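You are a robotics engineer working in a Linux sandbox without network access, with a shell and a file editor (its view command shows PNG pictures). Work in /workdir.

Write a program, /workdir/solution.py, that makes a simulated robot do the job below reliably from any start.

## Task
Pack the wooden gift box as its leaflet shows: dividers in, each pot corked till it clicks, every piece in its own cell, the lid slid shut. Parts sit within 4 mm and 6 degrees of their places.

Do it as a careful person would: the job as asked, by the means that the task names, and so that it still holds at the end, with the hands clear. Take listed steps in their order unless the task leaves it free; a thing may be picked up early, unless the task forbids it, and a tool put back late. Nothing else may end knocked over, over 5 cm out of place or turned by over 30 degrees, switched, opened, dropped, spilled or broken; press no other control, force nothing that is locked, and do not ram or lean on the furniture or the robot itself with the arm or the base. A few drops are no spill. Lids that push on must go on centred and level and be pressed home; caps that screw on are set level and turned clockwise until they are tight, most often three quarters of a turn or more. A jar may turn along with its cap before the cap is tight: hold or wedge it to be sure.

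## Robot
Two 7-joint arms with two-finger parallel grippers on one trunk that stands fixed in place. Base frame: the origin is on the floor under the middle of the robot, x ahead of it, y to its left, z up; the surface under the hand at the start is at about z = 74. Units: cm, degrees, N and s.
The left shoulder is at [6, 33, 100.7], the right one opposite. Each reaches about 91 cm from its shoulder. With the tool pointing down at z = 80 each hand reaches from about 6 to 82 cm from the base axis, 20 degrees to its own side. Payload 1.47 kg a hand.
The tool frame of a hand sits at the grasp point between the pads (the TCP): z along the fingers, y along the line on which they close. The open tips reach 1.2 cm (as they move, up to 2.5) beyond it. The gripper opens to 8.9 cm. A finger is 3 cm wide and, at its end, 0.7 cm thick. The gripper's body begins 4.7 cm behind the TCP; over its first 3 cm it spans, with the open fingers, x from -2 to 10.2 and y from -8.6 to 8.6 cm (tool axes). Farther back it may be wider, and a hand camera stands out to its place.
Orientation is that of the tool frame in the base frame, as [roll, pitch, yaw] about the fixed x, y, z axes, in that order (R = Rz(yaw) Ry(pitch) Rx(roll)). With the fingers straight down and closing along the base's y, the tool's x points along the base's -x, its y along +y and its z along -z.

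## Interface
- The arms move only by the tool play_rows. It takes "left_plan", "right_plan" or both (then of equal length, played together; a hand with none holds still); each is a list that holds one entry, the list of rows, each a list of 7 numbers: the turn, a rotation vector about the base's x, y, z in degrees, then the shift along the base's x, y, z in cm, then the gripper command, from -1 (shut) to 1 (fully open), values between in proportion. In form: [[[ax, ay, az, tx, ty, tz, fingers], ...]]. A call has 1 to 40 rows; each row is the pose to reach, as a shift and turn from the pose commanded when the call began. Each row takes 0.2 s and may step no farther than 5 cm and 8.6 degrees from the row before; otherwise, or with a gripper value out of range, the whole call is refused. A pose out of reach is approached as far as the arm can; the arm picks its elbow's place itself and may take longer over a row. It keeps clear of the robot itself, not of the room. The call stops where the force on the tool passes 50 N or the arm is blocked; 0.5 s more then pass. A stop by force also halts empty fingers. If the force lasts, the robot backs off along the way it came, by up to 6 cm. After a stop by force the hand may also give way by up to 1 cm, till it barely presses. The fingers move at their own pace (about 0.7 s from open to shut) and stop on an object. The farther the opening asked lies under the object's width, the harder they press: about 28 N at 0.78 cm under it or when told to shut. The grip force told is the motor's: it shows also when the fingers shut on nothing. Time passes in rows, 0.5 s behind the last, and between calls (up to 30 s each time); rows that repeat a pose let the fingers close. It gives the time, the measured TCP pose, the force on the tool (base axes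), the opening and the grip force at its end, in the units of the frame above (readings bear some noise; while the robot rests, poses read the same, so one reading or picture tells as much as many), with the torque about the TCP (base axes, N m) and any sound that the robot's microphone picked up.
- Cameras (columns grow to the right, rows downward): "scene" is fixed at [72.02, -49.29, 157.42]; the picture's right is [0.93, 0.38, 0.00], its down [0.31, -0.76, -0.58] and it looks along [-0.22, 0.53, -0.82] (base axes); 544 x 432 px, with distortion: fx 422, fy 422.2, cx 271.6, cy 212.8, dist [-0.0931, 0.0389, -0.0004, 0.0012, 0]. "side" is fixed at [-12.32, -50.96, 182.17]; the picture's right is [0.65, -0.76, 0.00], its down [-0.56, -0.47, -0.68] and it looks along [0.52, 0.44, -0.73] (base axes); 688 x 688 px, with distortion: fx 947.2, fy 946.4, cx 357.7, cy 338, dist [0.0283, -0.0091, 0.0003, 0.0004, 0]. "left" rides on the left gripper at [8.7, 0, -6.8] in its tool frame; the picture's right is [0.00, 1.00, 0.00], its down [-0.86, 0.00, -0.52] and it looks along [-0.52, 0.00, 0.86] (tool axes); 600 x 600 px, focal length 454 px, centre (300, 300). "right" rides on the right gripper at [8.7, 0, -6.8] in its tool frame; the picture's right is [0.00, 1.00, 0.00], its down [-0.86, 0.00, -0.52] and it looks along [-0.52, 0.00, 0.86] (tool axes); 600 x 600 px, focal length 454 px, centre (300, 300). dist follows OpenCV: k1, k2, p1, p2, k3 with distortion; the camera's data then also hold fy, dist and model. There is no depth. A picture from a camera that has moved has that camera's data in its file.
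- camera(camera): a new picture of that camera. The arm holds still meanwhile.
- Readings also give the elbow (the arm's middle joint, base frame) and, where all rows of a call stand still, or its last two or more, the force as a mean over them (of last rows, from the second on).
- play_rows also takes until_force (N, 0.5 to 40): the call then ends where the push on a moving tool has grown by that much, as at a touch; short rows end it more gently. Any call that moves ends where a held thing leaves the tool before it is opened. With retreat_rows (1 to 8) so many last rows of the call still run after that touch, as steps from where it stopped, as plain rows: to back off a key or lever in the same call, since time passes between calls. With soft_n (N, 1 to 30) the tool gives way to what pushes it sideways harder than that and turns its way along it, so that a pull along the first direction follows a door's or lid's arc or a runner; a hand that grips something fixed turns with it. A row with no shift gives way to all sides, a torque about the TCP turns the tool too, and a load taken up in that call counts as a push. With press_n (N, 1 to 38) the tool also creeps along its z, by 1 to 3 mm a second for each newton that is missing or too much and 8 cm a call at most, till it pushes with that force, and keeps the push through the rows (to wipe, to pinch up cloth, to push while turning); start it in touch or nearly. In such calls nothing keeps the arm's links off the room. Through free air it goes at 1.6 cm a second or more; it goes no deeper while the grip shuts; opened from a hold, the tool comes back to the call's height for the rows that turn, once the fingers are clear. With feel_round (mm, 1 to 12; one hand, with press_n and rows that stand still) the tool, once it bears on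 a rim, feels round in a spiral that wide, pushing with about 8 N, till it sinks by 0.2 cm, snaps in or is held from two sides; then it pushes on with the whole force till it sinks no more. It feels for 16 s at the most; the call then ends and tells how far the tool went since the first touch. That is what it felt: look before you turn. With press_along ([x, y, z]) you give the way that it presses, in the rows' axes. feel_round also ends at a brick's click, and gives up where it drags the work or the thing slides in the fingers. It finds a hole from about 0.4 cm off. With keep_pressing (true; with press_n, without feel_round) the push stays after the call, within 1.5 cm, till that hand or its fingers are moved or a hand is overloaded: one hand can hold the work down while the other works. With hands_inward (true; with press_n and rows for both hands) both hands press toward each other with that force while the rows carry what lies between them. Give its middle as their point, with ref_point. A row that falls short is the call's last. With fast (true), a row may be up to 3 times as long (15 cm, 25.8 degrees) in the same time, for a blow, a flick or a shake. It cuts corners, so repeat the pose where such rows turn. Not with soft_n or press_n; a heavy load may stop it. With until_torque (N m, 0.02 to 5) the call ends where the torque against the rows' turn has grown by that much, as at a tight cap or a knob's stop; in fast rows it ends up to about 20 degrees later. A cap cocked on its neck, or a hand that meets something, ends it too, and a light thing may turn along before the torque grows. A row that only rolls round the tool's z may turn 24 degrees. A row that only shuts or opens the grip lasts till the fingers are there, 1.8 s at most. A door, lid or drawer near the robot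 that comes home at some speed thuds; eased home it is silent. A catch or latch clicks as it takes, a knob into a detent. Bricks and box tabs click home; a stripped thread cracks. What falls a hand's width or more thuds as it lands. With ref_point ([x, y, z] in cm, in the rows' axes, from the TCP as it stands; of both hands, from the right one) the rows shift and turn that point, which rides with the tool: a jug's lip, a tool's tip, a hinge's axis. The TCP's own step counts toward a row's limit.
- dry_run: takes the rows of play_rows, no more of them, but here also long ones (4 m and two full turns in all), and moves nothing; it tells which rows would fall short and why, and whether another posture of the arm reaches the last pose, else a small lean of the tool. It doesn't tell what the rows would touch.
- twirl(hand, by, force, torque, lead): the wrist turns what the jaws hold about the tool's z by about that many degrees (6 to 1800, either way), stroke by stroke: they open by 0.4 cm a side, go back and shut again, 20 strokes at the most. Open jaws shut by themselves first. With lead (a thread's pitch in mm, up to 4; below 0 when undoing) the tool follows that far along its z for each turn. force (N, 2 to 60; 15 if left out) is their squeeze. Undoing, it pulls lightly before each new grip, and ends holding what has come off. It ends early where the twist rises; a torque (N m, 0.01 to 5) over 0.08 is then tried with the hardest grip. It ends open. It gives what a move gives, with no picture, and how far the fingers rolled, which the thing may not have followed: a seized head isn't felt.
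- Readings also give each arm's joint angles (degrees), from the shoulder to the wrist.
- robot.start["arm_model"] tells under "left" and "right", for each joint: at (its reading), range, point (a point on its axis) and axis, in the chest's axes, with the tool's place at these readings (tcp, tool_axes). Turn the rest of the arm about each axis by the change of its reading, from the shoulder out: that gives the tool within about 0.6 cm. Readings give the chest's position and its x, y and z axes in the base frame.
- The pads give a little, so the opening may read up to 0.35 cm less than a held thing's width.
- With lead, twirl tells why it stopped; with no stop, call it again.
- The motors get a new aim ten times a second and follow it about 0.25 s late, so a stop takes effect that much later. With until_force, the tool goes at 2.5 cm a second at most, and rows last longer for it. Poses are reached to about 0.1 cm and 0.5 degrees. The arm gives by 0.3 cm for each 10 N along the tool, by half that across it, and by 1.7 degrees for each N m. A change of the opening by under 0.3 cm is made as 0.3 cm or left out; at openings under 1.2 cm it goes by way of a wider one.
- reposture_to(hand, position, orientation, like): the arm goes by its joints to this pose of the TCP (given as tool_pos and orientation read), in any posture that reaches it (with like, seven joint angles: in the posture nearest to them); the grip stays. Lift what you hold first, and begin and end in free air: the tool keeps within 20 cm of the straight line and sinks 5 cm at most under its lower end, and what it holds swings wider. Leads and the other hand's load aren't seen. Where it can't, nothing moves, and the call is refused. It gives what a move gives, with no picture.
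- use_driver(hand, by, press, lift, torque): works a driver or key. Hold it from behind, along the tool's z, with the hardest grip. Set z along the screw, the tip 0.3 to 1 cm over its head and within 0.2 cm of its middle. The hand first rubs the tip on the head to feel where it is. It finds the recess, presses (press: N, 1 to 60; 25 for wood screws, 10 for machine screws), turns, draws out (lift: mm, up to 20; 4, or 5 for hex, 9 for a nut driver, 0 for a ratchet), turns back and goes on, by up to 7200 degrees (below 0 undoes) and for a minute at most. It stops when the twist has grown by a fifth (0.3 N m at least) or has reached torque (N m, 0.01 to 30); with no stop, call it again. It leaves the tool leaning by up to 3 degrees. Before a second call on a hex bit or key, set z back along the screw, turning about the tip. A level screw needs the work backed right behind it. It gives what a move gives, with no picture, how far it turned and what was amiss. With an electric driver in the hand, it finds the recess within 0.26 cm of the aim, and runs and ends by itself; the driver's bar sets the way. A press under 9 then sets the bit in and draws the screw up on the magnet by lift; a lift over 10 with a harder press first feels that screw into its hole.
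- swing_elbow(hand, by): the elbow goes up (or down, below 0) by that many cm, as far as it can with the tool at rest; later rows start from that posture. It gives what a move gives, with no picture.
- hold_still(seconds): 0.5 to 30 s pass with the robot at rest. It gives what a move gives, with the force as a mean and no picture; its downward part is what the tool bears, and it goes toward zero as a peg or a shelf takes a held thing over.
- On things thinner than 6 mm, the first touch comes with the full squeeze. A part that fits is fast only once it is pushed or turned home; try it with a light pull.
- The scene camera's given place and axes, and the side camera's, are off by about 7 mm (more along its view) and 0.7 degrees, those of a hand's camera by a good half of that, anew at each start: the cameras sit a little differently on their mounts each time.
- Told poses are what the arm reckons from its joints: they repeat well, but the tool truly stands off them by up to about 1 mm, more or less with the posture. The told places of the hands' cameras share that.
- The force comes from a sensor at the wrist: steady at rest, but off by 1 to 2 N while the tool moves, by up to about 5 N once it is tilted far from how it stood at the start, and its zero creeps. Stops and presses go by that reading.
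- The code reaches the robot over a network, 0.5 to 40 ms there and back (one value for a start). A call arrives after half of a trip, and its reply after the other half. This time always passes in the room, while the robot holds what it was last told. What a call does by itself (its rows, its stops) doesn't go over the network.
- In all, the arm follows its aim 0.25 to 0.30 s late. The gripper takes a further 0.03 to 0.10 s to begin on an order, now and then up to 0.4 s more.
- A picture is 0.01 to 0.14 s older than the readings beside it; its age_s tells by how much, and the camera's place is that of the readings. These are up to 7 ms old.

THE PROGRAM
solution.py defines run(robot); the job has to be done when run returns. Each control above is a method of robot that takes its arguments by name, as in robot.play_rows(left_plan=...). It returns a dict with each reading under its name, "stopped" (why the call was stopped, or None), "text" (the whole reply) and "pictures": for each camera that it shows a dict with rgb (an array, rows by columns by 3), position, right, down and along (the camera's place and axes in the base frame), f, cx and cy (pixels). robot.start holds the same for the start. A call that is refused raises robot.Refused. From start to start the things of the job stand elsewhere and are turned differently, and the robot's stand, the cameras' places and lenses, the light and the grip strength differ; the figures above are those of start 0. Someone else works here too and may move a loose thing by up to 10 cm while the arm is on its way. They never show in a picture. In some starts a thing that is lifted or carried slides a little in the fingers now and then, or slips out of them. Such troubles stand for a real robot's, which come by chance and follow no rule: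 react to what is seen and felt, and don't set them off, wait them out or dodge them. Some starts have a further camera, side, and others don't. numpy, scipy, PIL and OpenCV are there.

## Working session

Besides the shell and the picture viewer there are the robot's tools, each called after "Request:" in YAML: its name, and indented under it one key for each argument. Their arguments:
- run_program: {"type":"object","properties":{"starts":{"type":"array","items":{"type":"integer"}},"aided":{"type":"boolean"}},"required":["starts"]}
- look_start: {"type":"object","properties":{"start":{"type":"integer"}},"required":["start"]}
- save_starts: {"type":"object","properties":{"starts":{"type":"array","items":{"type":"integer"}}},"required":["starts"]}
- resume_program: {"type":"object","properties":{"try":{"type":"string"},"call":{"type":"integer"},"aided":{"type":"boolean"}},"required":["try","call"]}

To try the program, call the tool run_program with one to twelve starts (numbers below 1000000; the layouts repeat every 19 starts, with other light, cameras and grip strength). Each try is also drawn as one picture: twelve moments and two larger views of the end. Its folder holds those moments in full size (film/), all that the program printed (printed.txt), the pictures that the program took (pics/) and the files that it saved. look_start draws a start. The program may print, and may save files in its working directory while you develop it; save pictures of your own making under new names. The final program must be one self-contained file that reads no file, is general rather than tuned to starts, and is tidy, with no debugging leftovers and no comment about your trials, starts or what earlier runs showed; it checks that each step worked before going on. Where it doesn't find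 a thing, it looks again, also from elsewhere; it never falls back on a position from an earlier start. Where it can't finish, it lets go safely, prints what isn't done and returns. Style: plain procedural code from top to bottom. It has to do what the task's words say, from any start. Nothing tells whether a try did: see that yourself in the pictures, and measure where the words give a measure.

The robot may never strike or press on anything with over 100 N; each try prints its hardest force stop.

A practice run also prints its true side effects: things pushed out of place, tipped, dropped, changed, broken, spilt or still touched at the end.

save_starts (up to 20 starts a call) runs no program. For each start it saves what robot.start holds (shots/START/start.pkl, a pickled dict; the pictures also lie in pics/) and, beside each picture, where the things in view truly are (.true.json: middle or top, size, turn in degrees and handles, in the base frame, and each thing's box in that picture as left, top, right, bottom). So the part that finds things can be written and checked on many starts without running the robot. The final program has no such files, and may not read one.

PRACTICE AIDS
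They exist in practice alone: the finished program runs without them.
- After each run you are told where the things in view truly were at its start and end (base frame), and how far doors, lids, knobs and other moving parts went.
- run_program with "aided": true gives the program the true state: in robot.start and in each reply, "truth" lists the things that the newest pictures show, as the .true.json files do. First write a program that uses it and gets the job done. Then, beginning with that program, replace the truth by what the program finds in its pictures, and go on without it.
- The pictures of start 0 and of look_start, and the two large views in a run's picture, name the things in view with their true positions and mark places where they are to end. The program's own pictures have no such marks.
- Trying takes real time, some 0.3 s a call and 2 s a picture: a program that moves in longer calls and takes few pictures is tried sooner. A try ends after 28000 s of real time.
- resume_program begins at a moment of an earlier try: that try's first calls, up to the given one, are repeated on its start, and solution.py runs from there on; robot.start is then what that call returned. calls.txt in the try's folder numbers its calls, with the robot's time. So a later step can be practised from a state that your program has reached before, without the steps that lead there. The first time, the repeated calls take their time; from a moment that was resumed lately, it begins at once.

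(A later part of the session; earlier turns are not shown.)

Request:
run_program:
  starts: [0]
  aided: true

```text
start 0: the program ran to its end; ended at 31 s after 30 calls; force stops 0; side effects: none; picture: runs/002_start0/film.png
truly, at the start (base frame, cm): gift box middle [65.6, 8.0, 77.7], turned -81.0 degrees; long divider middle [61.5, 34.1, 76.1], turned 0.0 degrees; short divider middle [61.5, 30.5, 76.1], turned 0.0 degrees; short divider middle [61.5, 26.9, 76.1], turned 0.0 degrees; red pot middle [41.0, 29.0, 76.2], turned -111.0 degrees; green pot middle [40.1, 39.1, 76.2], turned 76.0 degrees; purple pot middle [48.8, 5.8, 76.2], turned -20.0 degrees; yellow pot middle [71.2, 23.2, 76.2], turned -39.0 degrees; brass burner middle [47.3, 19.6, 76.8], turned 104.0 degrees; match holder middle [49.2, -9.2, 76.8], turned -80.0 degrees; sliding lid middle [64.7, -15.7, 75.0], turned -63.0 degrees; cork middle [36.3, 10.9, 75.0], turned 9.0 degrees; cork middle [52.6, -3.3, 75.0], turned -170.0 degrees; cork middle [47.7, -15.2, 75.0], turned 53.0 degrees; cork middle [37.2, -3.3, 75.0], turned 59.0 degrees; mould half middle [42.3, -35.0, 76.3], turned -90.0 degrees
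truly, at the end (base frame, cm): gift box middle [65.6, 8.0, 77.7], turned -81.0 degrees; long divider middle [61.5, 34.1, 76.1], turned 0.0 degrees; short divider middle [61.5, 30.5, 76.1], turned 0.0 degrees; short divider middle [61.5, 26.9, 76.1], turned 0.0 degrees; red pot middle [41.0, 29.0, 76.2], turned -111.0 degrees; green pot middle [40.1, 39.1, 76.2], turned 76.0 degrees; purple pot middle [48.8, 5.8, 76.2], turned -20.0 degrees; yellow pot middle [71.2, 23.2, 76.2], turned -39.0 degrees; brass burner middle [47.3, 19.6, 76.8], turned 104.0 degrees; match holder middle [49.2, -9.2, 76.8], turned -80.0 degrees; sliding lid middle [64.7, -15.7, 75.0], turned -63.0 degrees; cork middle [36.3, 10.9, 75.0], turned 9.0 degrees; cork middle [52.6, -3.3, 75.0], turned -170.0 degrees; cork middle [47.7, -15.2, 75.0], turned 53.0 degrees; cork middle [37.2, -3.3, 75.0], turned 59.0 degrees; mould half middle [42.3, -35.0, 76.3], turned -90.0 degrees
 [6.31, -46.82, 127.1]
right joints allow a turn about the tool's z of: [340.0, -70.0]
chest position: [-0.0, -0.01, 100.69]
chest axes: [[1.0, 0.0, 0.0], [0.0, 1.0, 0.0], [0.0, 0.0, 1.0]]
dict_keys(['stopped', 'text', 'time', 'left_tool_pos', 'left_orientation', 'left_wrist_force', 'left_moment', 'left_grip_width', 'left_gripper_force', 'left_joint angles', 'left_elbow', 'right_tool_pos', 'right_orientation', 'right_wrist_force', 'right_moment', 'right_grip_width', 'right_gripper_force', 'right_joint angles', 'right_elbow', "right joints allow a turn about the tool's z of", 'chest position', 'chest axes', 'truth', 'pictures'])
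[]
left to [ 60   5 108] -> [59.99, 4.95, 108.01] [180.0, 19.9, -179.9] None [81.6, 21.2, -61.9, 89.5, 11.8, 61.9, -159.3]
taken
dict_keys(['stopped', 'text', 'taken', 'truth', 'pictures'])
left to [ 72  12 102] -> [72.0, 12.17, 101.85] [-180.0, 15.1, 179.9] None [47.5, 42.0, -48.6, 65.2, 29.1, 69.7, -175.5]
left to [ 72  -2 102] -> [71.87, 0.34, 102.15] [-179.9, 15.1, 180.0] None [35.4, 61.7, -38.6, 20.6, 28.6, 87.6, -158.1]
left to [72 12 93] -> [72.03, 12.02, 92.99] [-179.9, 15.0, 179.9] None [46.2, 42.2, -40.1, 76.8, 26.0, 55.7, -175.0]
left to [72 -2 93] -> [72.05, -2.0, 92.96] [180.0, 15.0, -179.9] None [45.2, 57.7, -36.2, 46.7, 24.9, 68.4, -159.0]
left to [64  8 96] -> [67.97, 3.0, 94.45] [179.7, -2.0, -179.8] None [31.4, 63.9, -28.1, 23.6, 25.5, 96.9, -159.2]
left to [58  8 88] -> [57.98, 8.0, 88.05] [-179.6, 0.1, 179.9] None [56.8, 30.1, -37.5, 97.7, 21.2, 59.1, -168.1]
left to [58 30 88] -> [58.03, 29.92, 88.02] [179.8, -0.2, 179.8] None [-0.7, 15.3, 4.4, 112.5, -1.7, 52.4, -175.6]
left to [61.5 36.  86. ] -> [59.47, 32.52, 87.03] [-178.1, 4.1, 140.7] None [-62.6, 90.8, 105.4, 105.9, -84.9, 100.8, -175.3]
left to [64 18 90] -> [59.51, 32.44, 87.02] [-178.1, 4.1, 140.7] None [-61.6, 93.6, 107.5, 105.8, -87.1, 103.5, -175.1]
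left to [ 50  35 100] -> [50.07, 35.09, 99.99] [-179.9, 0.0, 179.8] None [-70.2, 81.9, 121.4, 111.8, -69.0, 115.2, -131.5]
right to [ 60 -16  88] -> [60.09, -16.03, 88.04] [-179.9, 0.0, -179.9] None [49.1, 28.2, -37.3, 100.2, 19.6, 58.3, -175.5]
right to [67 -4 87] -> [64.03, -8.9, 87.38] [177.9, 5.9, -127.8] None [-27.2, 84.5, 99.7, 83.1, -84.0, 94.2, -175.3]
right to [ 68 -24  82] -> [64.06, -9.23, 87.27] [177.9, 5.9, -127.8] None [-26.9, 88.4, 103.8, 83.4, -88.3, 97.8, -175.3]
right to [ 44 -12  84] -> [44.05, -12.01, 84.07] [-179.8, 20.2, -179.7] None [-53.0, 91.3, 101.8, 142.9, -101.7, 97.9, -92.8]
```

```bash
cd /workdir; ls runs/002_start0 runs/002_start0/pics; head -c 5000 runs/002_start0/printed.txt | cut -c1-400; cat runs/002_start0/calls.txt | head -8 | cut -c1-300; ls pics
```

```text
runs/002_start0:
box0.png
box1.png
box2.png
box3.png
calls.txt
cork0.png
film
film.png
leaf0.png
leaf1.png
leaf2.png
leaf3.png
leaf4.png
lid0.png
lid1.png
pics
printed.txt
rack0.png
rack1.png
solution.py

runs/002_start0/pics:
000_left.json
000_left.png
000_right.json
000_right.png
000_scene.json
000_scene.png
000_side.json
000_side.png
003_left.json
003_left.png
005_left.json
005_left.png
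008_left.json
008_left.png
010_left.json
010_left.png
012_left.json
012_left.png
015_left.json
015_left.png
017_left.json
017_left.png
019_left.json
019_left.png
022_left.json
022_left.png
024_left.json
024_left.png
028_right.json
028_right.png
030_right.json
030_right.png
033_right.json
033_right.png
035_right.json
035_right.png
['Refused', 'start']
[{'name': 'gift box', 'centre': [65.6, 8.0, 77.7], 'size': [17.4, 12.1, 7.5], 'yaw': -81.0, 'tilt': 0, 'foot_top_z': [74.0, 81.5]}, {'name': 'long divider', 'centre': [61.5, 34.1, 76.1], 'size': [15.5, 0.3, 3.4], 'yaw': 0.0, 'tilt': 0, 'foot_top_z': [74.4, 77.8]}, {'name': 'short divider', 'centre': [61.5, 30.5, 76.1], 'size': [10.2, 0.3, 3.4], 'yaw': 0.0, 'tilt': 0, 'foot_top_z': [74.4, 77.8]}, {
right to [ 43 -25 105] -> [42.97, -25.0, 105.02] [179.9, 0.1, 180.0] None [74.7, -33.4, -48.3, 121.8, -24.4, 82.5, -145.1]
time: 1.2
left_tool_pos: [46.99, 26.9, 100.62]
left_orientation: [179.9, 0.0, -180.0]
left_wrist_force: [0.1, 0.0, -0.1]
left_moment: [0.0, 0.01, 0.0]
left_grip_width: 8.88
left_gripper_force: 0.0
left_joint angles: [77.4, -26.1, -59.0, 122.0, -23.2, 73.6, -151.9]
left_elbow: [8.11, 44.2, 128.2]
right_tool_pos: [42.97, -25.0, 105.02]
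right_orientation: [179.9, 0.1, 180.0]
right_wrist_force: [0.1, 0.4, -0.1]
right_moment: [-0.05, 0.0, 0.0]
right_grip_width: 8.88
right_gripper_force: 0.0
right_joint angles: [74.7, -33.4, -48.3, 121.8, -24.4, 82.5, -145.1]
right_elbow: [6.31, -46.82, 127.1]
right joints allow a turn about the tool's z of: [340.0, -70.0]
chest position: [-0.0, -0.01, 100.69]
chest axes: [[1.0, 0.0, 0.0], [0.0, 1.0, 0.0], [0.0, 0.0, 1.0]]
dict_keys(['stopped', 'text', 'time', 'left_tool_pos', 'left_orientation', 'left_wrist_force', 'left_moment', 'left_grip_width', 'left_gripper_force', 'left_joint angles', 'left_elbow', 'right_tool_pos', 'right_orientation', 'right_wrist_force', 'right_moment', 'right_grip_width', 'right_gripper_force', 'right_joint angles', 'right_elbow', "right joints allow a turn about the tool's z of", 'chest 
[]
left to [ 60   5 108] -> [59.99, 4.95, 108.01] [180.0, 19.9, -179.9] None [81.6, 21.2, -61.9, 89.5, 11.8, 61.9, -159.3]
taken
dict_keys(['stopped', 'text', 'taken', 'truth', 'pictures'])
left to [ 72  12 102] -> [72.0, 12.17, 101.85] [-180.0, 15.1, 179.9] None [47.5, 42.0, -48.6, 65.2, 29.1, 69.7, -175.5]
left to [ 72  -2 102] -> [71.87, 0.34, 102.15] [-179.9, 15.1, 180.0] None [35.4, 61.7, -38.6, 20.6, 28.6, 87.6, -158.1]
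left to [72 12 93] -> [72.03, 12.02, 92.99] [-179.9, 15.0, 179.9] None [46.2, 42.2, -40.1, 76.8, 26.0, 55.7, -175.0]
left to [72 -2 93] -> [72.05, -2.0, 92.96] [180.0, 15.0, -179.9] None [45.2, 57.7, -36.2, 46.7, 24.9, 68.4, -159.0]
left to [64  8 96] -> [67.97, 3.0, 94.45] [179.7, -2.0, -179.8] None [31.4, 63.9, -28.1, 23.6, 25.5, 96.9, -159.2]
left to [58  8 88] -> [57.98, 8.0, 88.05] [-179.6, 0.1, 179.9] None [56.8, 30.1, -37.5, 97.7, 21.2, 59.1, -168.1]
left to [58 30 88] -> [58.03, 29.92, 88.02] [179.8, -0.2, 179.8] None [-0.7, 15.3, 4.4, 112.5, -1.7, 52.4, -175.6]
left to [61.5 36.  86. ] -> [59.47, 32.52, 87.03] [-178.1, 4.1, 140.7] None [-62.6, 90.8, 105.4, 105.9, -84.9, 100.8, -175.3]
left to [64 18 90] -> [59.51, 32.44, 87.02] [-178.1, 4.1, 140.7] None [-61.6, 93.6, 107.5, 105.8, -87.1, 103.5, -175.1]
left to [ 50  35 100] -> [50.07, 35.09, 99.99] [-179.9, 0.0, 179.8] None [-70.2, 81.9, 121.4, 111.8, -69.0, 115.2, -131.5]
right to [ 60 -16  88] -> [60.09, -16.03, 88.04] [-179.9, 0.0, -179.9] None [49.1, 28.2, -37.3, 100.2, 19.6, 58.3, -175.5]
right to [67 -4 87] -> [64.03, -8.9, 87.38] [177.9, 5
1 1.2 s play_rows
2 3.1 s play_rows
3 3.1 s camera
4 4.8 s play_rows
5 4.8 s camera
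6 6.6 s play_rows
7 6.6 s camera
8 8.5 s play_rows
```

```bash
cd /workdir; cat > mont.py <<'EOF'
import sys
from PIL import Image, ImageDraw
out, cols, size = sys.argv[1], int(sys.argv[2]), int(sys.argv[3])
fs = sys.argv[4:]
rows = (len(fs) + cols - 1) // cols
W = Image.new('RGB', (cols * size, rows * size))
for i, f in enumerate(fs):
    im = Image.open(f).convert('RGB'); k = size / max(im.size)
    im = im.resize((int(im.size[0] * k), int(im.size[1] * k)), Image.LANCZOS)
    ImageDraw.Draw(im).text((3, 3), f.split('/')[-1], fill=(255, 255, 0))
    W.paste(im, (size * (i % cols), size * (i // cols)))
W.save(out)
EOF
cd runs/002_start0; python3 -c "
from PIL import Image
W=Image.new('RGB',(1600,1600))
for i,n in enumerate(['leaf0','leaf1','leaf3','leaf4']):
    W.paste(Image.open(n+'.png').rotate(180).resize((800,800),Image.LANCZOS),(800*(i%2),800*(i//2)))
W.save('../../tmp/a.png')"; python3 ../../mont.py ../../tmp/b.png 3 560 box0.png box1.png rack0.png rack1.png lid0.png box3.png
```

```text
(no output)
```

View /workdir/tmp/a.png

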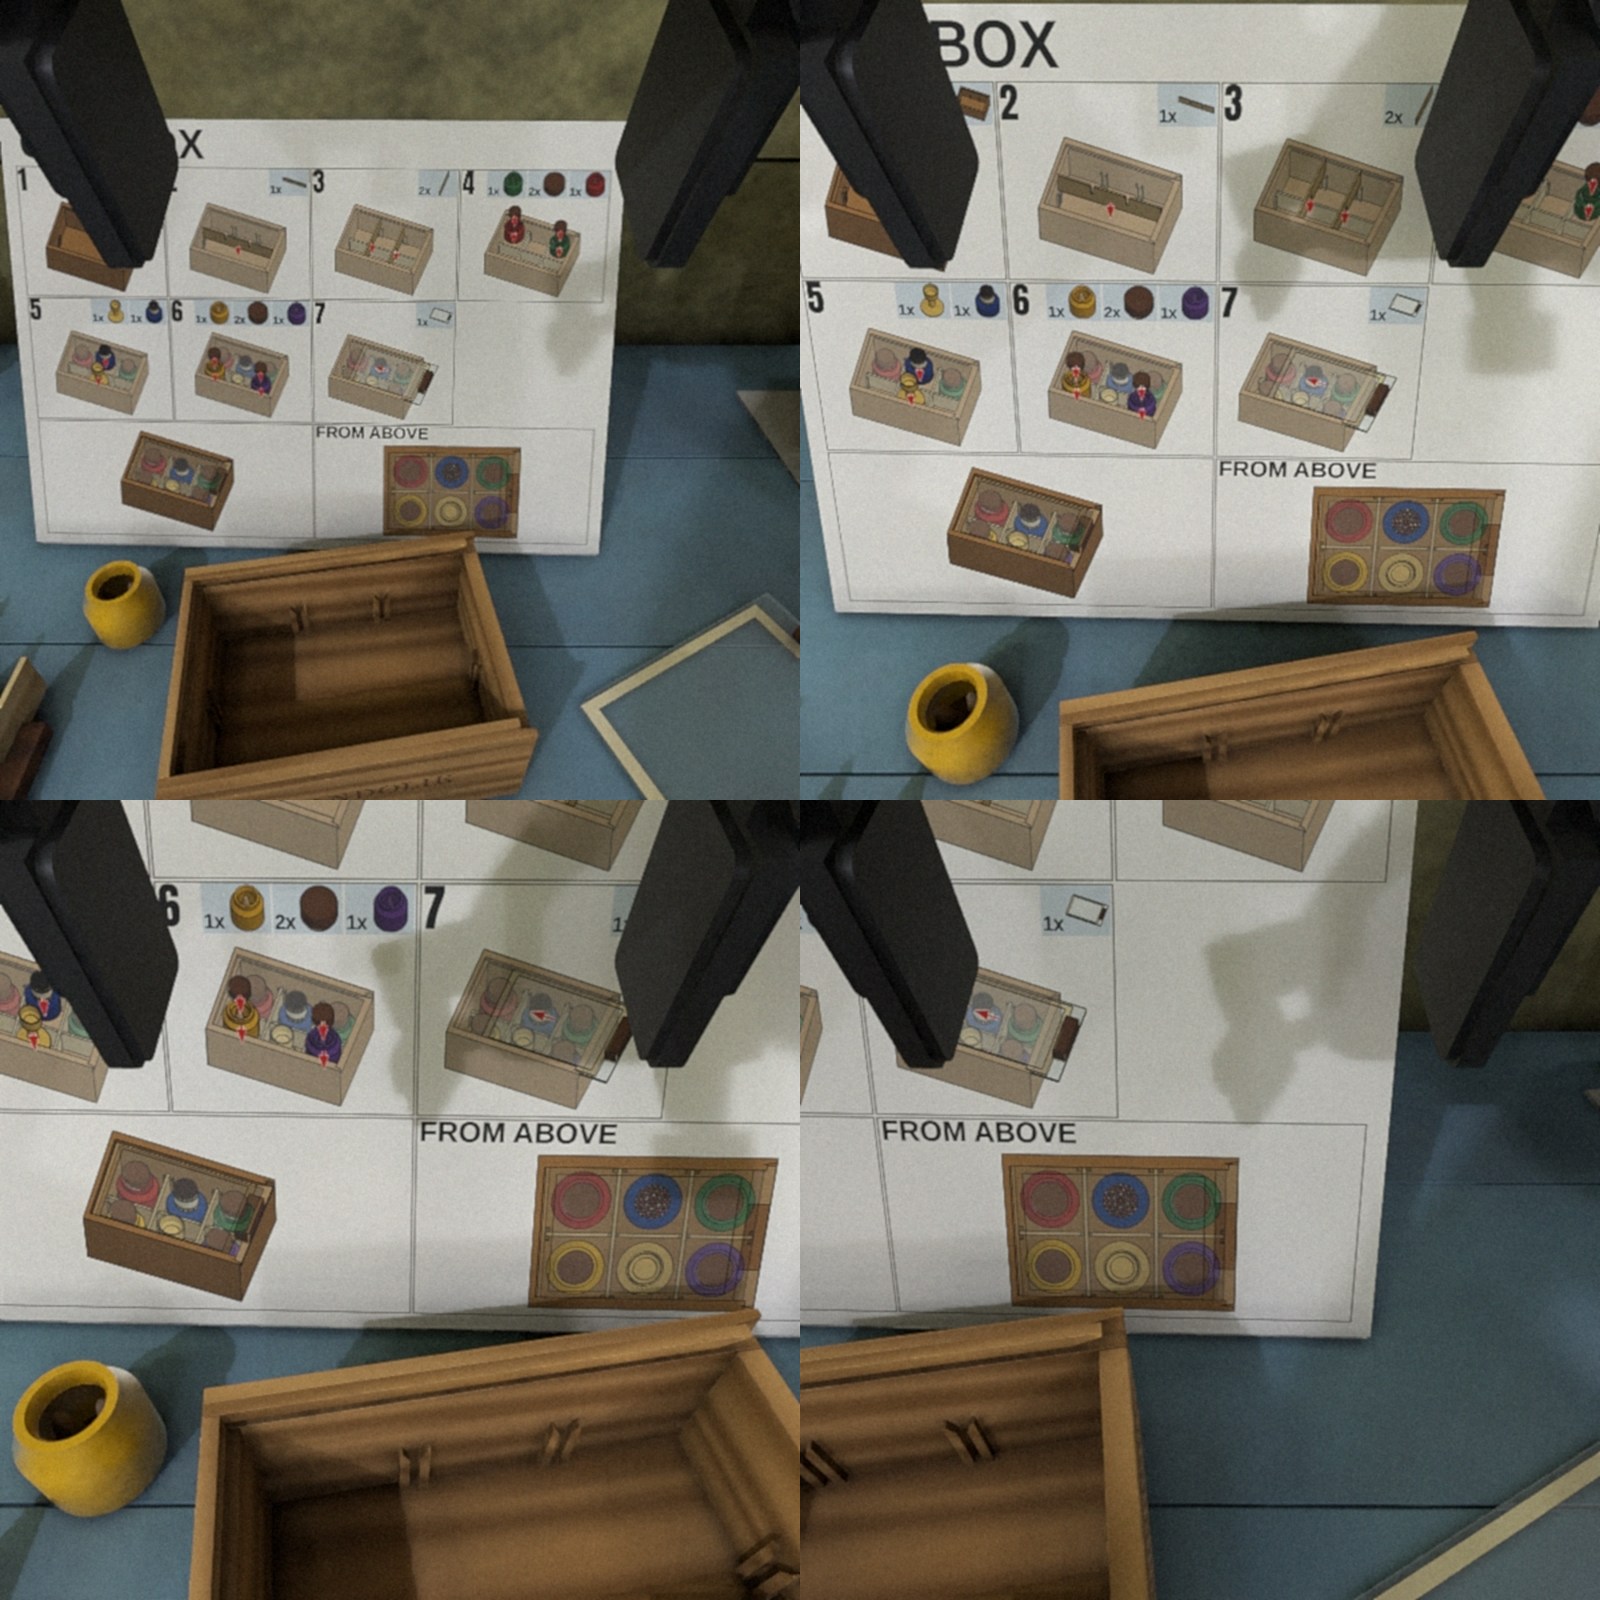

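View /workdir/tmp/b.png

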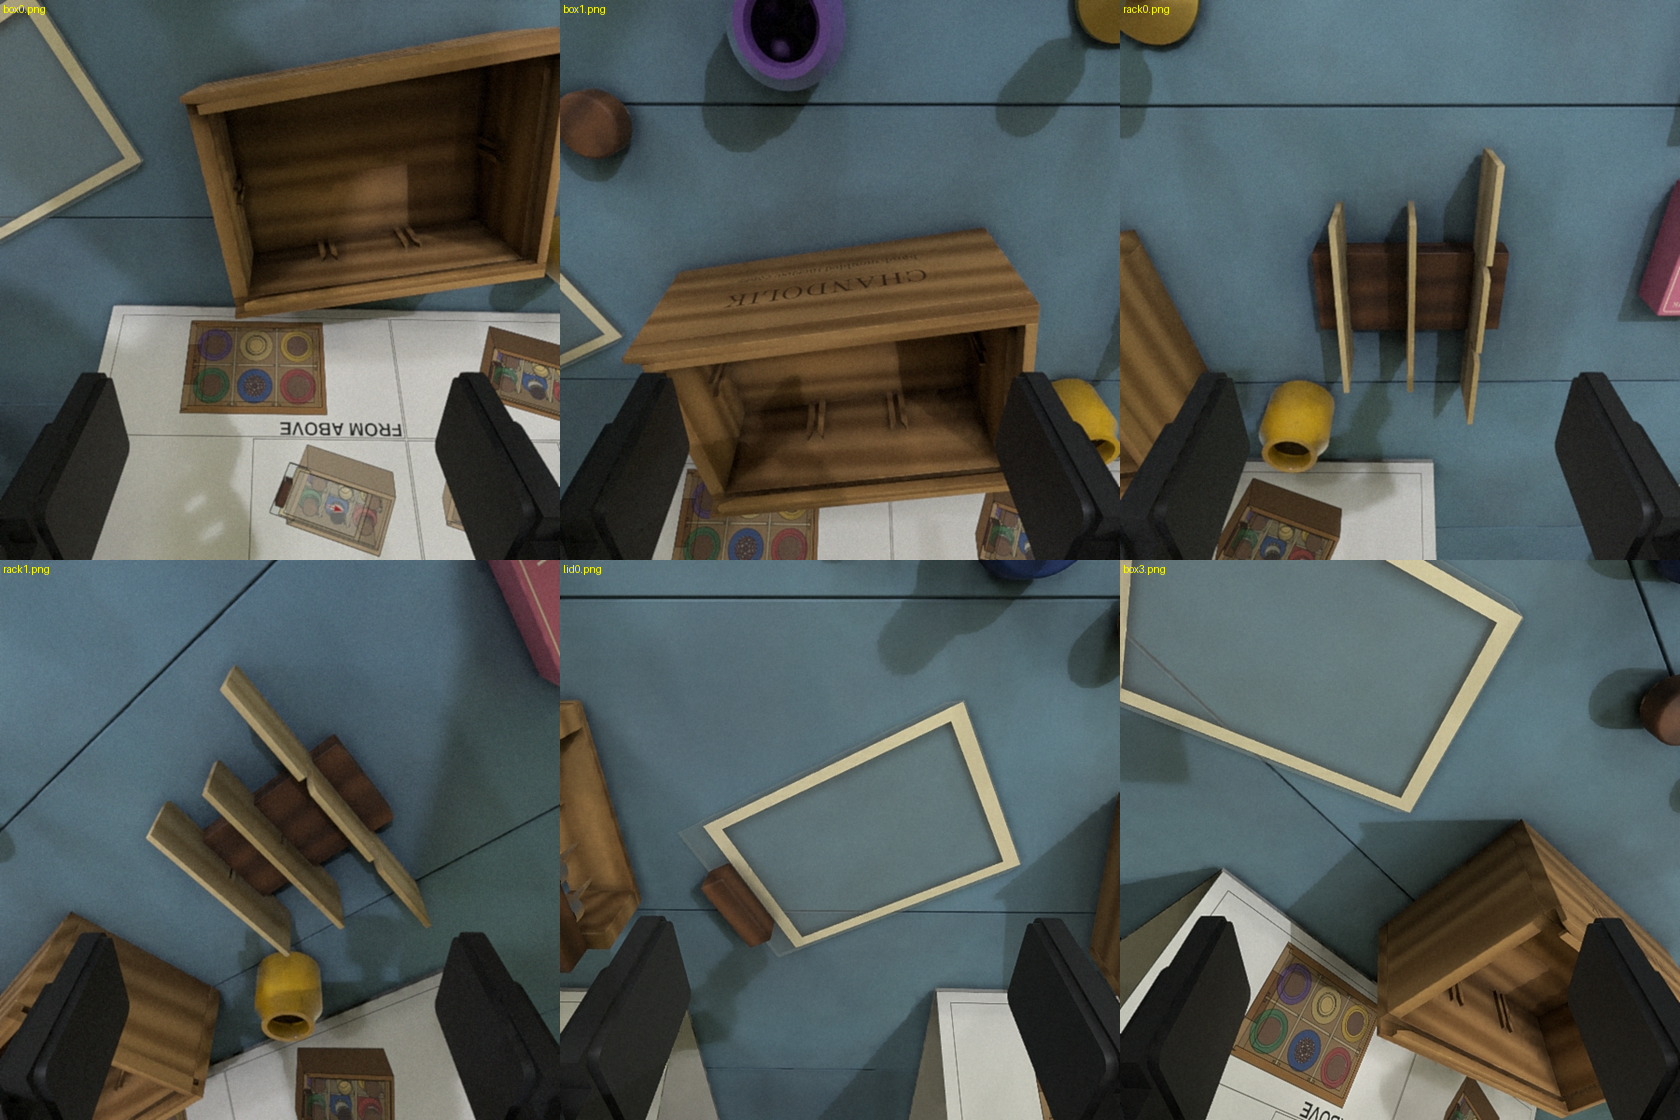

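```bash
cd /workdir
python3 -c "
import pickle,numpy as np,cv2,scipy
print(cv2.__version__,scipy.__version__,np.__version__)
from scipy.spatial.transform import Rotation as Rot
from PIL import Image
np.set_printoptions(precision=3,suppress=True)
W=Image.new('RGB',(1600,1200))
for i in range(19):
    s=pickle.load(open(f'shots/{i}/start.pkl','rb'))
    for h in ['left','right']:
        p=s['pictures'][h]; R=Rot.from_euler('xyz',s[h+'_orientation'],degrees=True).as_matrix()
        if i<8: print(i,h,R.T@(p['position']-s[h+'_tool_pos']),R.T@p['along'],R.T@p['right'],p['f'],p['cx'],p['cy'],p.get('dist'),p['rgb'].shape,s[h+'_grip_width'])
        elif p.get('dist') is not None or p['f']!=454.1: print(i,h,p['f'],p.get('dist'))
    if i<12: W.paste(Image.fromarray(s['pictures']['right']['rgb']).resize((400,400),Image.LANCZOS),(400*(i%4),400*(i//4)))
W.save('tmp/a.png')
"
```

```text
4.12.0 1.16.1 2.3.5
0 left [ 8.7   -0.028 -6.8  ] [-0.517  0.001  0.856] [-0.     1.    -0.002] 454.1 300.0 300.0 None (600, 600, 3) 8.88
0 right [ 8.77 -0.04 -6.7 ] [-0.517  0.001  0.856] [ 0.     1.    -0.001] 454.1 300.0 300.0 None (600, 600, 3) 8.88
1 left [ 8.73 -0.05 -6.79] [-0.518 -0.002  0.856] [-0.001  1.     0.002] 454.1 300.0 300.0 None (600, 600, 3) 8.9
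1 right [ 8.77  -0.046 -6.67 ] [-0.517 -0.002  0.856] [-0.001  1.     0.001] 454.1 300.0 300.0 None (600, 600, 3) 8.9
2 left [ 8.71  -0.038 -6.79 ] [-0.518  0.001  0.856] [-0.001  1.    -0.002] 454.1 300.0 300.0 None (600, 600, 3) 8.88
2 right [ 8.8  -0.06 -6.68] [-0.518  0.001  0.855] [-0.     1.    -0.001] 454.1 300.0 300.0 None (600, 600, 3) 8.88
3 left [ 8.7  -0.03 -6.78] [-0.517 -0.     0.856] [-0.001  1.    -0.   ] 454.1 300.0 300.0 None (600, 600, 3) 8.88
3 right [ 8.818 -0.075 -6.705] [-0.516 -0.     0.856] [-0.  1.  0.] 454.1 300.0 300.0 None (600, 600, 3) 8.88
4 left [ 8.73  -0.035 -6.8  ] [-0.519  0.001  0.855] [ 0.  1. -0.] 454.1 300.0 300.0 None (600, 600, 3) 8.87
4 right [ 8.77  -0.068 -6.69 ] [-0.519 -0.002  0.855] [-0.001  1.     0.001] 454.1 300.0 300.0 None (600, 600, 3) 8.87
5 left [ 8.71 -0.03 -6.77] [-0.518 -0.001  0.856] [-0.002  1.    -0.   ] 454.1 300.0 300.0 None (600, 600, 3) 8.89
5 right [ 8.798 -0.07  -6.675] [-0.518 -0.     0.856] [-0.001  1.    -0.   ] 454.1 300.0 300.0 None (600, 600, 3) 8.89
6 left [ 8.73  -0.035 -6.8  ] [-0.518  0.001  0.856] [ 0.     1.    -0.001] 454.1 300.0 300.0 None (600, 600, 3) 8.89
6 right [ 8.778 -0.04  -6.685] [-0.518  0.001  0.856] [ 0.     1.    -0.001] 454.1 300.0 300.0 None (600, 600, 3) 8.89
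7 left [ 8.7   -0.018 -6.79 ] [-0.517 -0.002  0.856] [-0.001  1.     0.001] 454.1 300.0 300.0 None (600, 600, 3) 8.89
7 right [ 8.808 -0.045 -6.675] [-0.518 -0.     0.856] [0.001 1.    0.001] 454.1 300.0 300.0 None (600, 600, 3) 8.89
```

View /workdir/tmp/a.png

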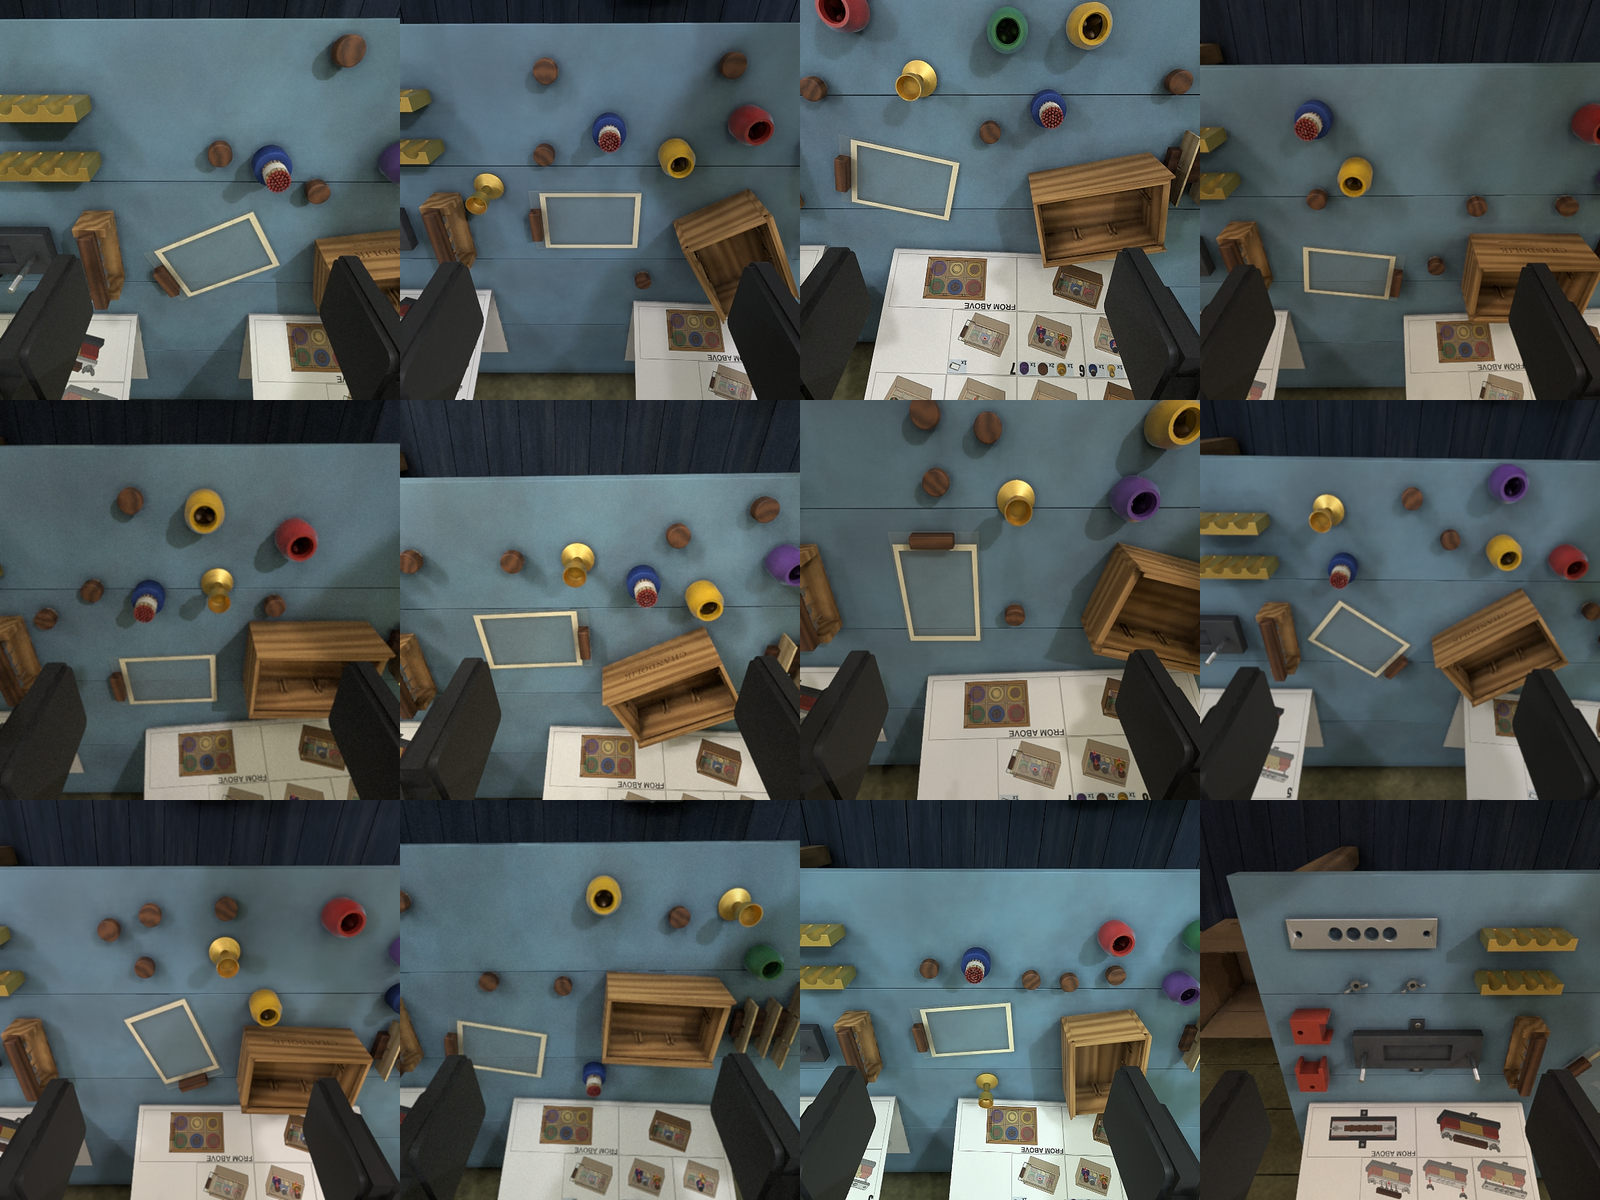

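```bash
cd /workdir; cat > lib0.py <<'EOF'
import numpy as np, pickle
from scipy.spatial.transform import Rotation as Rot
from PIL import Image
S = {}
SIDE = {'left': 1, 'right': -1}
def upd(r):
    S['r'] = r
    return r
def pose(h):
    r = S['r']
    return np.array(r[h + '_tool_pos'], float), Rot.from_euler('xyz', r[h + '_orientation'], degrees=True).as_matrix()
def down(yaw=0, pitch=0):
    return (Rot.from_euler('z', yaw, degrees=True) * Rot.from_euler('y', -pitch, degrees=True) * Rot.from_euler('xyz', [180, 0, 180], degrees=True)).as_matrix()
def wrap(a): return (a + 180) % 360 - 180
def rel_yaw(h, p, yaw):
    rad = np.degrees(np.arctan2(p[1] - 33 * SIDE[h], p[0] - 6))
    return rad + SIDE[h] * ((SIDE[h] * (yaw - rad) + 10) % 360 - 10)
def move(robot, h, p, yaw, pitch=0, g=None, step=4.5, quiet=False, **kw):
    p0, R0 = pose(h)
    g = S.get(h + 'g', 1.0) if g is None else g
    S[h + 'g'] = g
    y0 = np.degrees(np.arctan2(-R0[0, 1], R0[1, 1])); t0 = S.get(h + 'pitch', 0)
    y0 = S.get(h + 'yaw', 0) + wrap(y0 - S.get(h + 'yaw', 0)); y1 = rel_yaw(h, p, yaw)
    d = np.array(p) - p0
    n = int(max(1, np.ceil(np.linalg.norm(d) / step), np.ceil(np.hypot(y1 - y0, pitch - t0) / 7.5)))
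    P = [(p0 + d * k / n, down(y0 + (y1 - y0) * k / n, t0 + (pitch - t0) * k / n)) for k in range(1, n + 1)]
    for i in range(0, n, 22):
        p0, R0 = pose(h)
        rows = [[float(x) for x in [*Rot.from_matrix(R @ R0.T).as_rotvec(degrees=True), *(q - p0), g]] for q, R in P[i:i + 22]]
        r = upd(robot.play_rows(**{h + '_plan': [rows]}, **kw))
    S[h + 'yaw'] = y1; S[h + 'pitch'] = pitch
    q, R = pose(h)
    if not quiet: print(h, 'to', np.round(p, 1), round(y1), pitch, 'err', np.round(q - p, 2), round(np.degrees(Rot.from_matrix(R @ down(yaw, pitch).T).magnitude()), 1), r['stopped'], r[h+'_joint angles'], r[h+'_elbow'])
    return r
def shot(robot, cam, name):
    r = robot.camera(camera=cam)
    pic = r['pictures'][cam]
    Image.fromarray(pic['rgb']).save(name + '.png')
    pickle.dump({'pic': pic, 'read': {k: v for k, v in S['r'].items() if k != 'pictures'}, 'truth': r.get('truth')}, open(name + '.pkl', 'wb'))
    return r
def view(robot, h, P, yaw, pitch, dist, ang, name, g=None):
    R = down(yaw, pitch)
    ray = R @ np.array([-np.sin(np.radians(ang)), 0, np.cos(np.radians(ang))])
    p = np.array(P) - ray * dist - R @ np.array([8.7, 0, -6.8])
    move(robot, h, p, yaw, pitch, g)
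    shot(robot, h, name)
EOF
cat lib0.py > solution.py; cat >> solution.py <<'EOF'
def run(robot):
    upd(robot.start)
    move(robot, 'right', [40, -35, 105], -10)
    B = [65.6, 8, 78]
    k = 0
    for yaw, pitch, dist, ang in [(0, 0, 30, 20), (0, 20, 26, 20), (45, 0, 22, 20), (45, 25, 24, 25), (90, 0, 22, 15), (99, 30, 22, 28), (99, 45, 20, 31), (135, 0, 24, 15), (180, -10, 25, 15), (225, 0, 26, 20), (279, 0, 22, 15), (279, 25, 24, 25), (320, 0, 24, 20)]:
        view(robot, 'left', B, yaw, pitch, dist, ang, f'L{k:02d}'); k += 1
    D = [61.5, 30.5, 76]
    for yaw, pitch, dist, ang in [(270, 30, 24, 25), (270, 45, 20, 25), (180, 0, 20, 15), (90, 15, 20, 20), (20, 0, 20, 20)]:
        view(robot, 'left', D, yaw, pitch, dist, ang, f'L{k:02d}'); k += 1
    for g in [0.5, 0, -0.5, -1]:
        move(robot, 'left', [45, 30, 95], 20, 0, g)
        upd(robot.hold_still(seconds=1)); print(S['r']['left_grip_width'])
        shot(robot, 'left', f'L{k:02d}'); k += 1
    move(robot, 'left', [38, 40, 105], 20, 0, 1)
    k = 0
    L = [64.7, -15.7, 74]
    for yaw, pitch, dist, ang in [(0, 0, 30, 20), (0, 20, 24, 20), (-60, 0, 22, 20), (-120, 0, 22, 18), (-180, 0, 22, 15), (-243, 0, 22, 20), (-300, 20, 22, 25)]:
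        view(robot, 'right', L, yaw, pitch, dist, ang, f'R{k:02d}'); k += 1
    H = [68.2, -22.6, 75]
    for yaw, pitch, dist, ang in [(-243, 40, 16, 28), (-333, 40, 16, 28)]:
        view(robot, 'right', H, yaw, pitch, dist, ang, f'R{k:02d}'); k += 1
    move(robot, 'right', [55, -20, 92], -20, 0)
    for P, yaw, pitch, dist, ang in [([47.7, -15.2, 75], 0, 45, 16, 30), ([49.2, -9.2, 77], 0, 45, 17, 30), ([48.8, 5.8, 76], 0, 45, 16, 30), ([48.8, 5.8, 76], 0, 0, 18, 10), ([47.3, 19.6, 77], 20, 45, 17, 30)]:
        view(robot, 'right', P, yaw, pitch, dist, ang, f'R{k:02d}'); k += 1
EOF
```

```text
(no output)
```

Request:
run_program:
  starts: [0]

```text
start 0: the program crashed; ended at 14 s after 14 calls; force stops 0; side effects: none; picture: runs/003_start0/film.png
truly, at the start (base frame, cm): gift box middle [65.6, 8.0, 77.7], turned -81.0 degrees; long divider middle [61.5, 34.1, 76.1], turned 0.0 degrees; short divider middle [61.5, 30.5, 76.1], turned 0.0 degrees; short divider middle [61.5, 26.9, 76.1], turned 0.0 degrees; red pot middle [41.0, 29.0, 76.2], turned -111.0 degrees; green pot middle [40.1, 39.1, 76.2], turned 76.0 degrees; purple pot middle [48.8, 5.8, 76.2], turned -20.0 degrees; yellow pot middle [71.2, 23.2, 76.2], turned -39.0 degrees; brass burner middle [47.3, 19.6, 76.8], turned 104.0 degrees; match holder middle [49.2, -9.2, 76.8], turned -80.0 degrees; sliding lid middle [64.7, -15.7, 75.0], turned -63.0 degrees; cork middle [36.3, 10.9, 75.0], turned 9.0 degrees; cork middle [52.6, -3.3, 75.0], turned -170.0 degrees; cork middle [47.7, -15.2, 75.0], turned 53.0 degrees; cork middle [37.2, -3.3, 75.0], turned 59.0 degrees; mould half middle [42.3, -35.0, 76.3], turned -90.0 degrees
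truly, at the end (base frame, cm): gift box middle [65.6, 8.0, 77.7], turned -81.0 degrees; long divider middle [61.5, 34.1, 76.1], turned 0.0 degrees; short divider middle [61.5, 30.5, 76.1], turned 0.0 degrees; short divider middle [61.5, 26.9, 76.1], turned 0.0 degrees; red pot middle [41.0, 29.0, 76.2], turned -111.0 degrees; green pot middle [40.1, 39.1, 76.2], turned 76.0 degrees; purple pot middle [48.8, 5.8, 76.2], turned -20.0 degrees; yellow pot middle [71.2, 23.2, 76.2], turned -39.0 degrees; brass burner middle [47.3, 19.6, 76.8], turned 104.0 degrees; match holder middle [49.2, -9.2, 76.8], turned -80.0 degrees; sliding lid middle [64.7, -15.7, 75.0], turned -63.0 degrees; cork middle [36.3, 10.9, 75.0], turned 9.0 degrees; cork middle [52.6, -3.3, 75.0], turned -170.0 degrees; cork middle [47.7, -15.2, 75.0], turned 53.0 degrees; cork middle [37.2, -3.3, 75.0], turned 59.0 degrees; gift box leaflet middle [86.5, 11.2, 87.3], turned -91.0 degrees
right to [ 40 -35 105] -10 0 err [ 0.04  0.02 -0.01] 0.2 None [62.5, -45.1, -45.9, 126.8, -30.4, 88.4, -142.7] [0.89, -50.9, 124.0]
left to [64.   8.  99.4] 0 0 err [-0.03 -0.01 -0.07] 0.2 None [52.0, 42.0, -49.4, 65.2, 30.8, 85.4, -171.7] [22.79, 18.0, 120.18]
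left to [59.4  8.  94.5] 0 20 err [0.06 0.05 0.07] 0.1 None [79.4, 21.0, -56.6, 111.3, 13.2, 39.0, -161.4] [12.71, 20.82, 126.99]
left to [66.4  8.8 91.9] 45 0 err [-0.04 -0.05  0.03] 0.5 None [49.4, 48.2, -47.3, 67.5, 34.0, 78.1, -129.9] [24.7, 17.11, 117.6]
left to [60.2  2.6 90.9] 45 25 err [ 0.    0.02 -0.03] 0.2 None [82.4, 47.5, -62.3, 90.4, 19.4, 57.6, -112.2] [13.7, 10.6, 118.69]
left to [65.6 11.  92.5] 90 0 err [0.04 0.04 0.05] 0.3 None [54.7, 48.3, -56.5, 72.8, 39.2, 78.8, -89.4] [23.31, 16.1, 117.99]
left to [66.8  0.4 88.1] 99 30 err [-0.51  4.27  1.7 ] 12.7 None [41.3, 70.6, -52.2, 25.7, 32.1, 100.6, -65.3] [30.31, 17.2, 107.38]
Traceback (most recent call last):
  File "solution.py", line 53, in run
    view(robot, 'left', B, yaw, pitch, dist, ang, f'L{k:02d}'); k += 1
    ~~~~^^^^^^^^^^^^^^^^^^^^^^^^^^^^^^^^^^^^^^^^^^^^^^^^^^^^^^
  File "solution.py", line 45, in view
    move(robot, h, p, yaw, pitch, g)
    ~~~~^^^^^^^^^^^^^^^^^^^^^^^^^^^^
  File "solution.py", line 30, in move
    r = upd(robot.play_rows(**{h + '_plan': [rows]}, **kw))
            ~~~~~~~~~~~~~~~^^^^^^^^^^^^^^^^^^^^^^^^^^^^^^^
Refused: row 1 steps farther than a row can; nothing moved
```

```bash
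cd /workdir; cat > kin.py <<'EOF'
import numpy as np
from scipy.spatial.transform import Rotation as Rot
def fk(model, q, chest=np.array([0,0,100.7])):
    R = np.eye(3); t = np.zeros(3); pts = []; axs = []
    for a, p, d in zip(np.array(model['axis']), np.array(model['point']), np.radians(np.array(q) - model['at'])):
        pts.append(R @ p + t + chest); axs.append(R @ a)
        r = Rot.from_rotvec(a / np.linalg.norm(a) * d).as_matrix()
        t = t + R @ (p - r @ p); R = R @ r
    return R @ model['tcp'] + t + chest, R @ np.array(model['tool_axes']).T, np.array(pts), np.array(axs)
EOF
python3 -c "
import pickle,numpy as np
from kin import *
np.set_printoptions(precision=2,suppress=True)
for i in [0,5]:
  s=pickle.load(open(f'shots/{i}/start.pkl','rb'))
  for h in ['left','right']:
    m=s['arm_model'][h]
    p,R,pts,axs=fk(m,np.zeros(7)); print(p,R.ravel()); print(np.c_[pts,axs])
    P=np.array(m['point']); print(np.linalg.norm(P[3]-P[0]),np.linalg.norm(P[4]-P[3]))
print(fk(m,[52.0, 42.0, -49.4, 65.2, 30.8, 85.4, -171.7])[0])
" | head -40
python3 - <<'EOF'
import re
s=open('/workdir/lib0.py').read()
s=s.replace("""    y0 = np.degrees(np.arctan2(-R0[0, 1], R0[1, 1])); t0 = S.get(h + 'pitch', 0)
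""","""    y0 = np.degrees(np.arctan2(-R0[0, 1], R0[1, 1])); t0 = np.degrees(np.arctan2(R0[2, 0], R0[2,2]*-1)) * -1
""")
s=s.replace("""    P = [(p0 + d * k / n, down(y0 + (y1 - y0) * k / n, t0 + (pitch - t0) * k / n)) for k in range(1, n + 1)]
""","""    e = Rot.from_matrix(down(y0, t0).T @ R0).as_rotvec()
    n += int(np.degrees(np.linalg.norm(e)) / 2)
    P = [(p0 + d * k / n, down(y0 + (y1 - y0) * k / n, t0 + (pitch - t0) * k / n) @ Rot.from_rotvec(e * (1 - k / n)).as_matrix()) for k in range(1, n + 1)]
""")
s=s.replace("""        r = upd(robot.play_rows(**{h + '_plan': [rows]}, **kw))
""","""        try: r = upd(robot.play_rows(**{h + '_plan': [rows]}, **kw))
        except robot.Refused as ex: print(ex); break
""")
open('/workdir/lib0.py','w').write(s)
old=open('/workdir/solution.py').read()
run=old[old.index('def run(robot)'):]
run=run.replace("(99, 30, 22, 28), (99, 45, 20, 31), (135, 0, 24, 15), (180, -10, 25, 15)","(99, 12, 20, 38), (135, 0, 24, 15), (180, -10, 25, 15)")
run=run.replace("    L = [64.7","    view(robot, 'right', [67,0,80], -261, 35, 16, 30, 'Rend')\n    view(robot, 'right', [67,0,80], -261, 15, 16, 30, 'Rend2')\n    L = [64.7")
open('/workdir/solution.py','w').write(s+run)
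EOF
```

```text
[ -4.08  33.01 188.93] [-1.  0.  0. -0. -1.  0.  0.  0.  1.]
[[  6.    33.   100.7    0.     0.    -1.  ]
 [  6.    33.   100.7   -0.     1.     0.  ]
 [  6.    33.   129.99  -0.    -0.    -1.  ]
 [ 11.25  33.   130.     0.     1.    -0.  ]
 [  3.51  33.   164.25  -0.     0.    -1.  ]
 [  3.51  33.   164.25   0.     1.    -0.  ]
 [ -4.08  33.01 173.95  -0.    -0.    -1.  ]]
29.76915349821019 35.1144542887968
[ -4.1  -33.   188.93] [-1. -0.  0.  0. -1. -0.  0. -0.  1.]
[[  6.   -33.   100.7    0.     0.     1.  ]
 [  6.   -33.   100.7   -0.     1.     0.  ]
 [  6.   -33.   130.     0.    -0.     1.  ]
 [ 11.25 -33.   130.    -0.     1.     0.  ]
 [  3.49 -33.   164.25   0.     0.     1.  ]
 [  3.49 -33.   164.25  -0.     1.     0.  ]
 [ -4.1  -33.   173.95   0.    -0.     1.  ]]
29.76267629095206 35.12112896818666
[ -4.1   33.   188.92] [-1. -0. -0.  0. -1. -0. -0. -0.  1.]
[[  6.    33.   100.7    0.     0.    -1.  ]
 [  6.    33.   100.7   -0.     1.     0.  ]
 [  6.    33.   130.     0.    -0.    -1.  ]
 [ 11.25  33.   130.     0.     1.     0.  ]
 [  3.5   33.   164.25   0.    -0.    -1.  ]
 [  3.5   33.   164.25   0.     1.     0.  ]
 [ -4.1   33.   173.94   0.     0.    -1.  ]]
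29.76615863694877 35.11203497378071
[ -4.09 -33.   188.94] [-1.  0. -0. -0. -1.  0. -0.  0.  1.]
[[  6.   -33.   100.7    0.     0.     1.  ]
 [  6.   -33.   100.7    0.     1.     0.  ]
 [  6.   -33.   130.    -0.     0.     1.  ]
 [ 11.25 -33.   130.01  -0.     1.    -0.  ]
 [  3.5  -33.   164.26  -0.     0.     1.  ]
 [  3.5  -33.   164.26  -0.     1.    -0.  ]
 [ -4.09 -33.   173.96  -0.     0.     1.  ]]
29.771951565189678 35.11936645214432
[63.97 -7.98 99.26]
```

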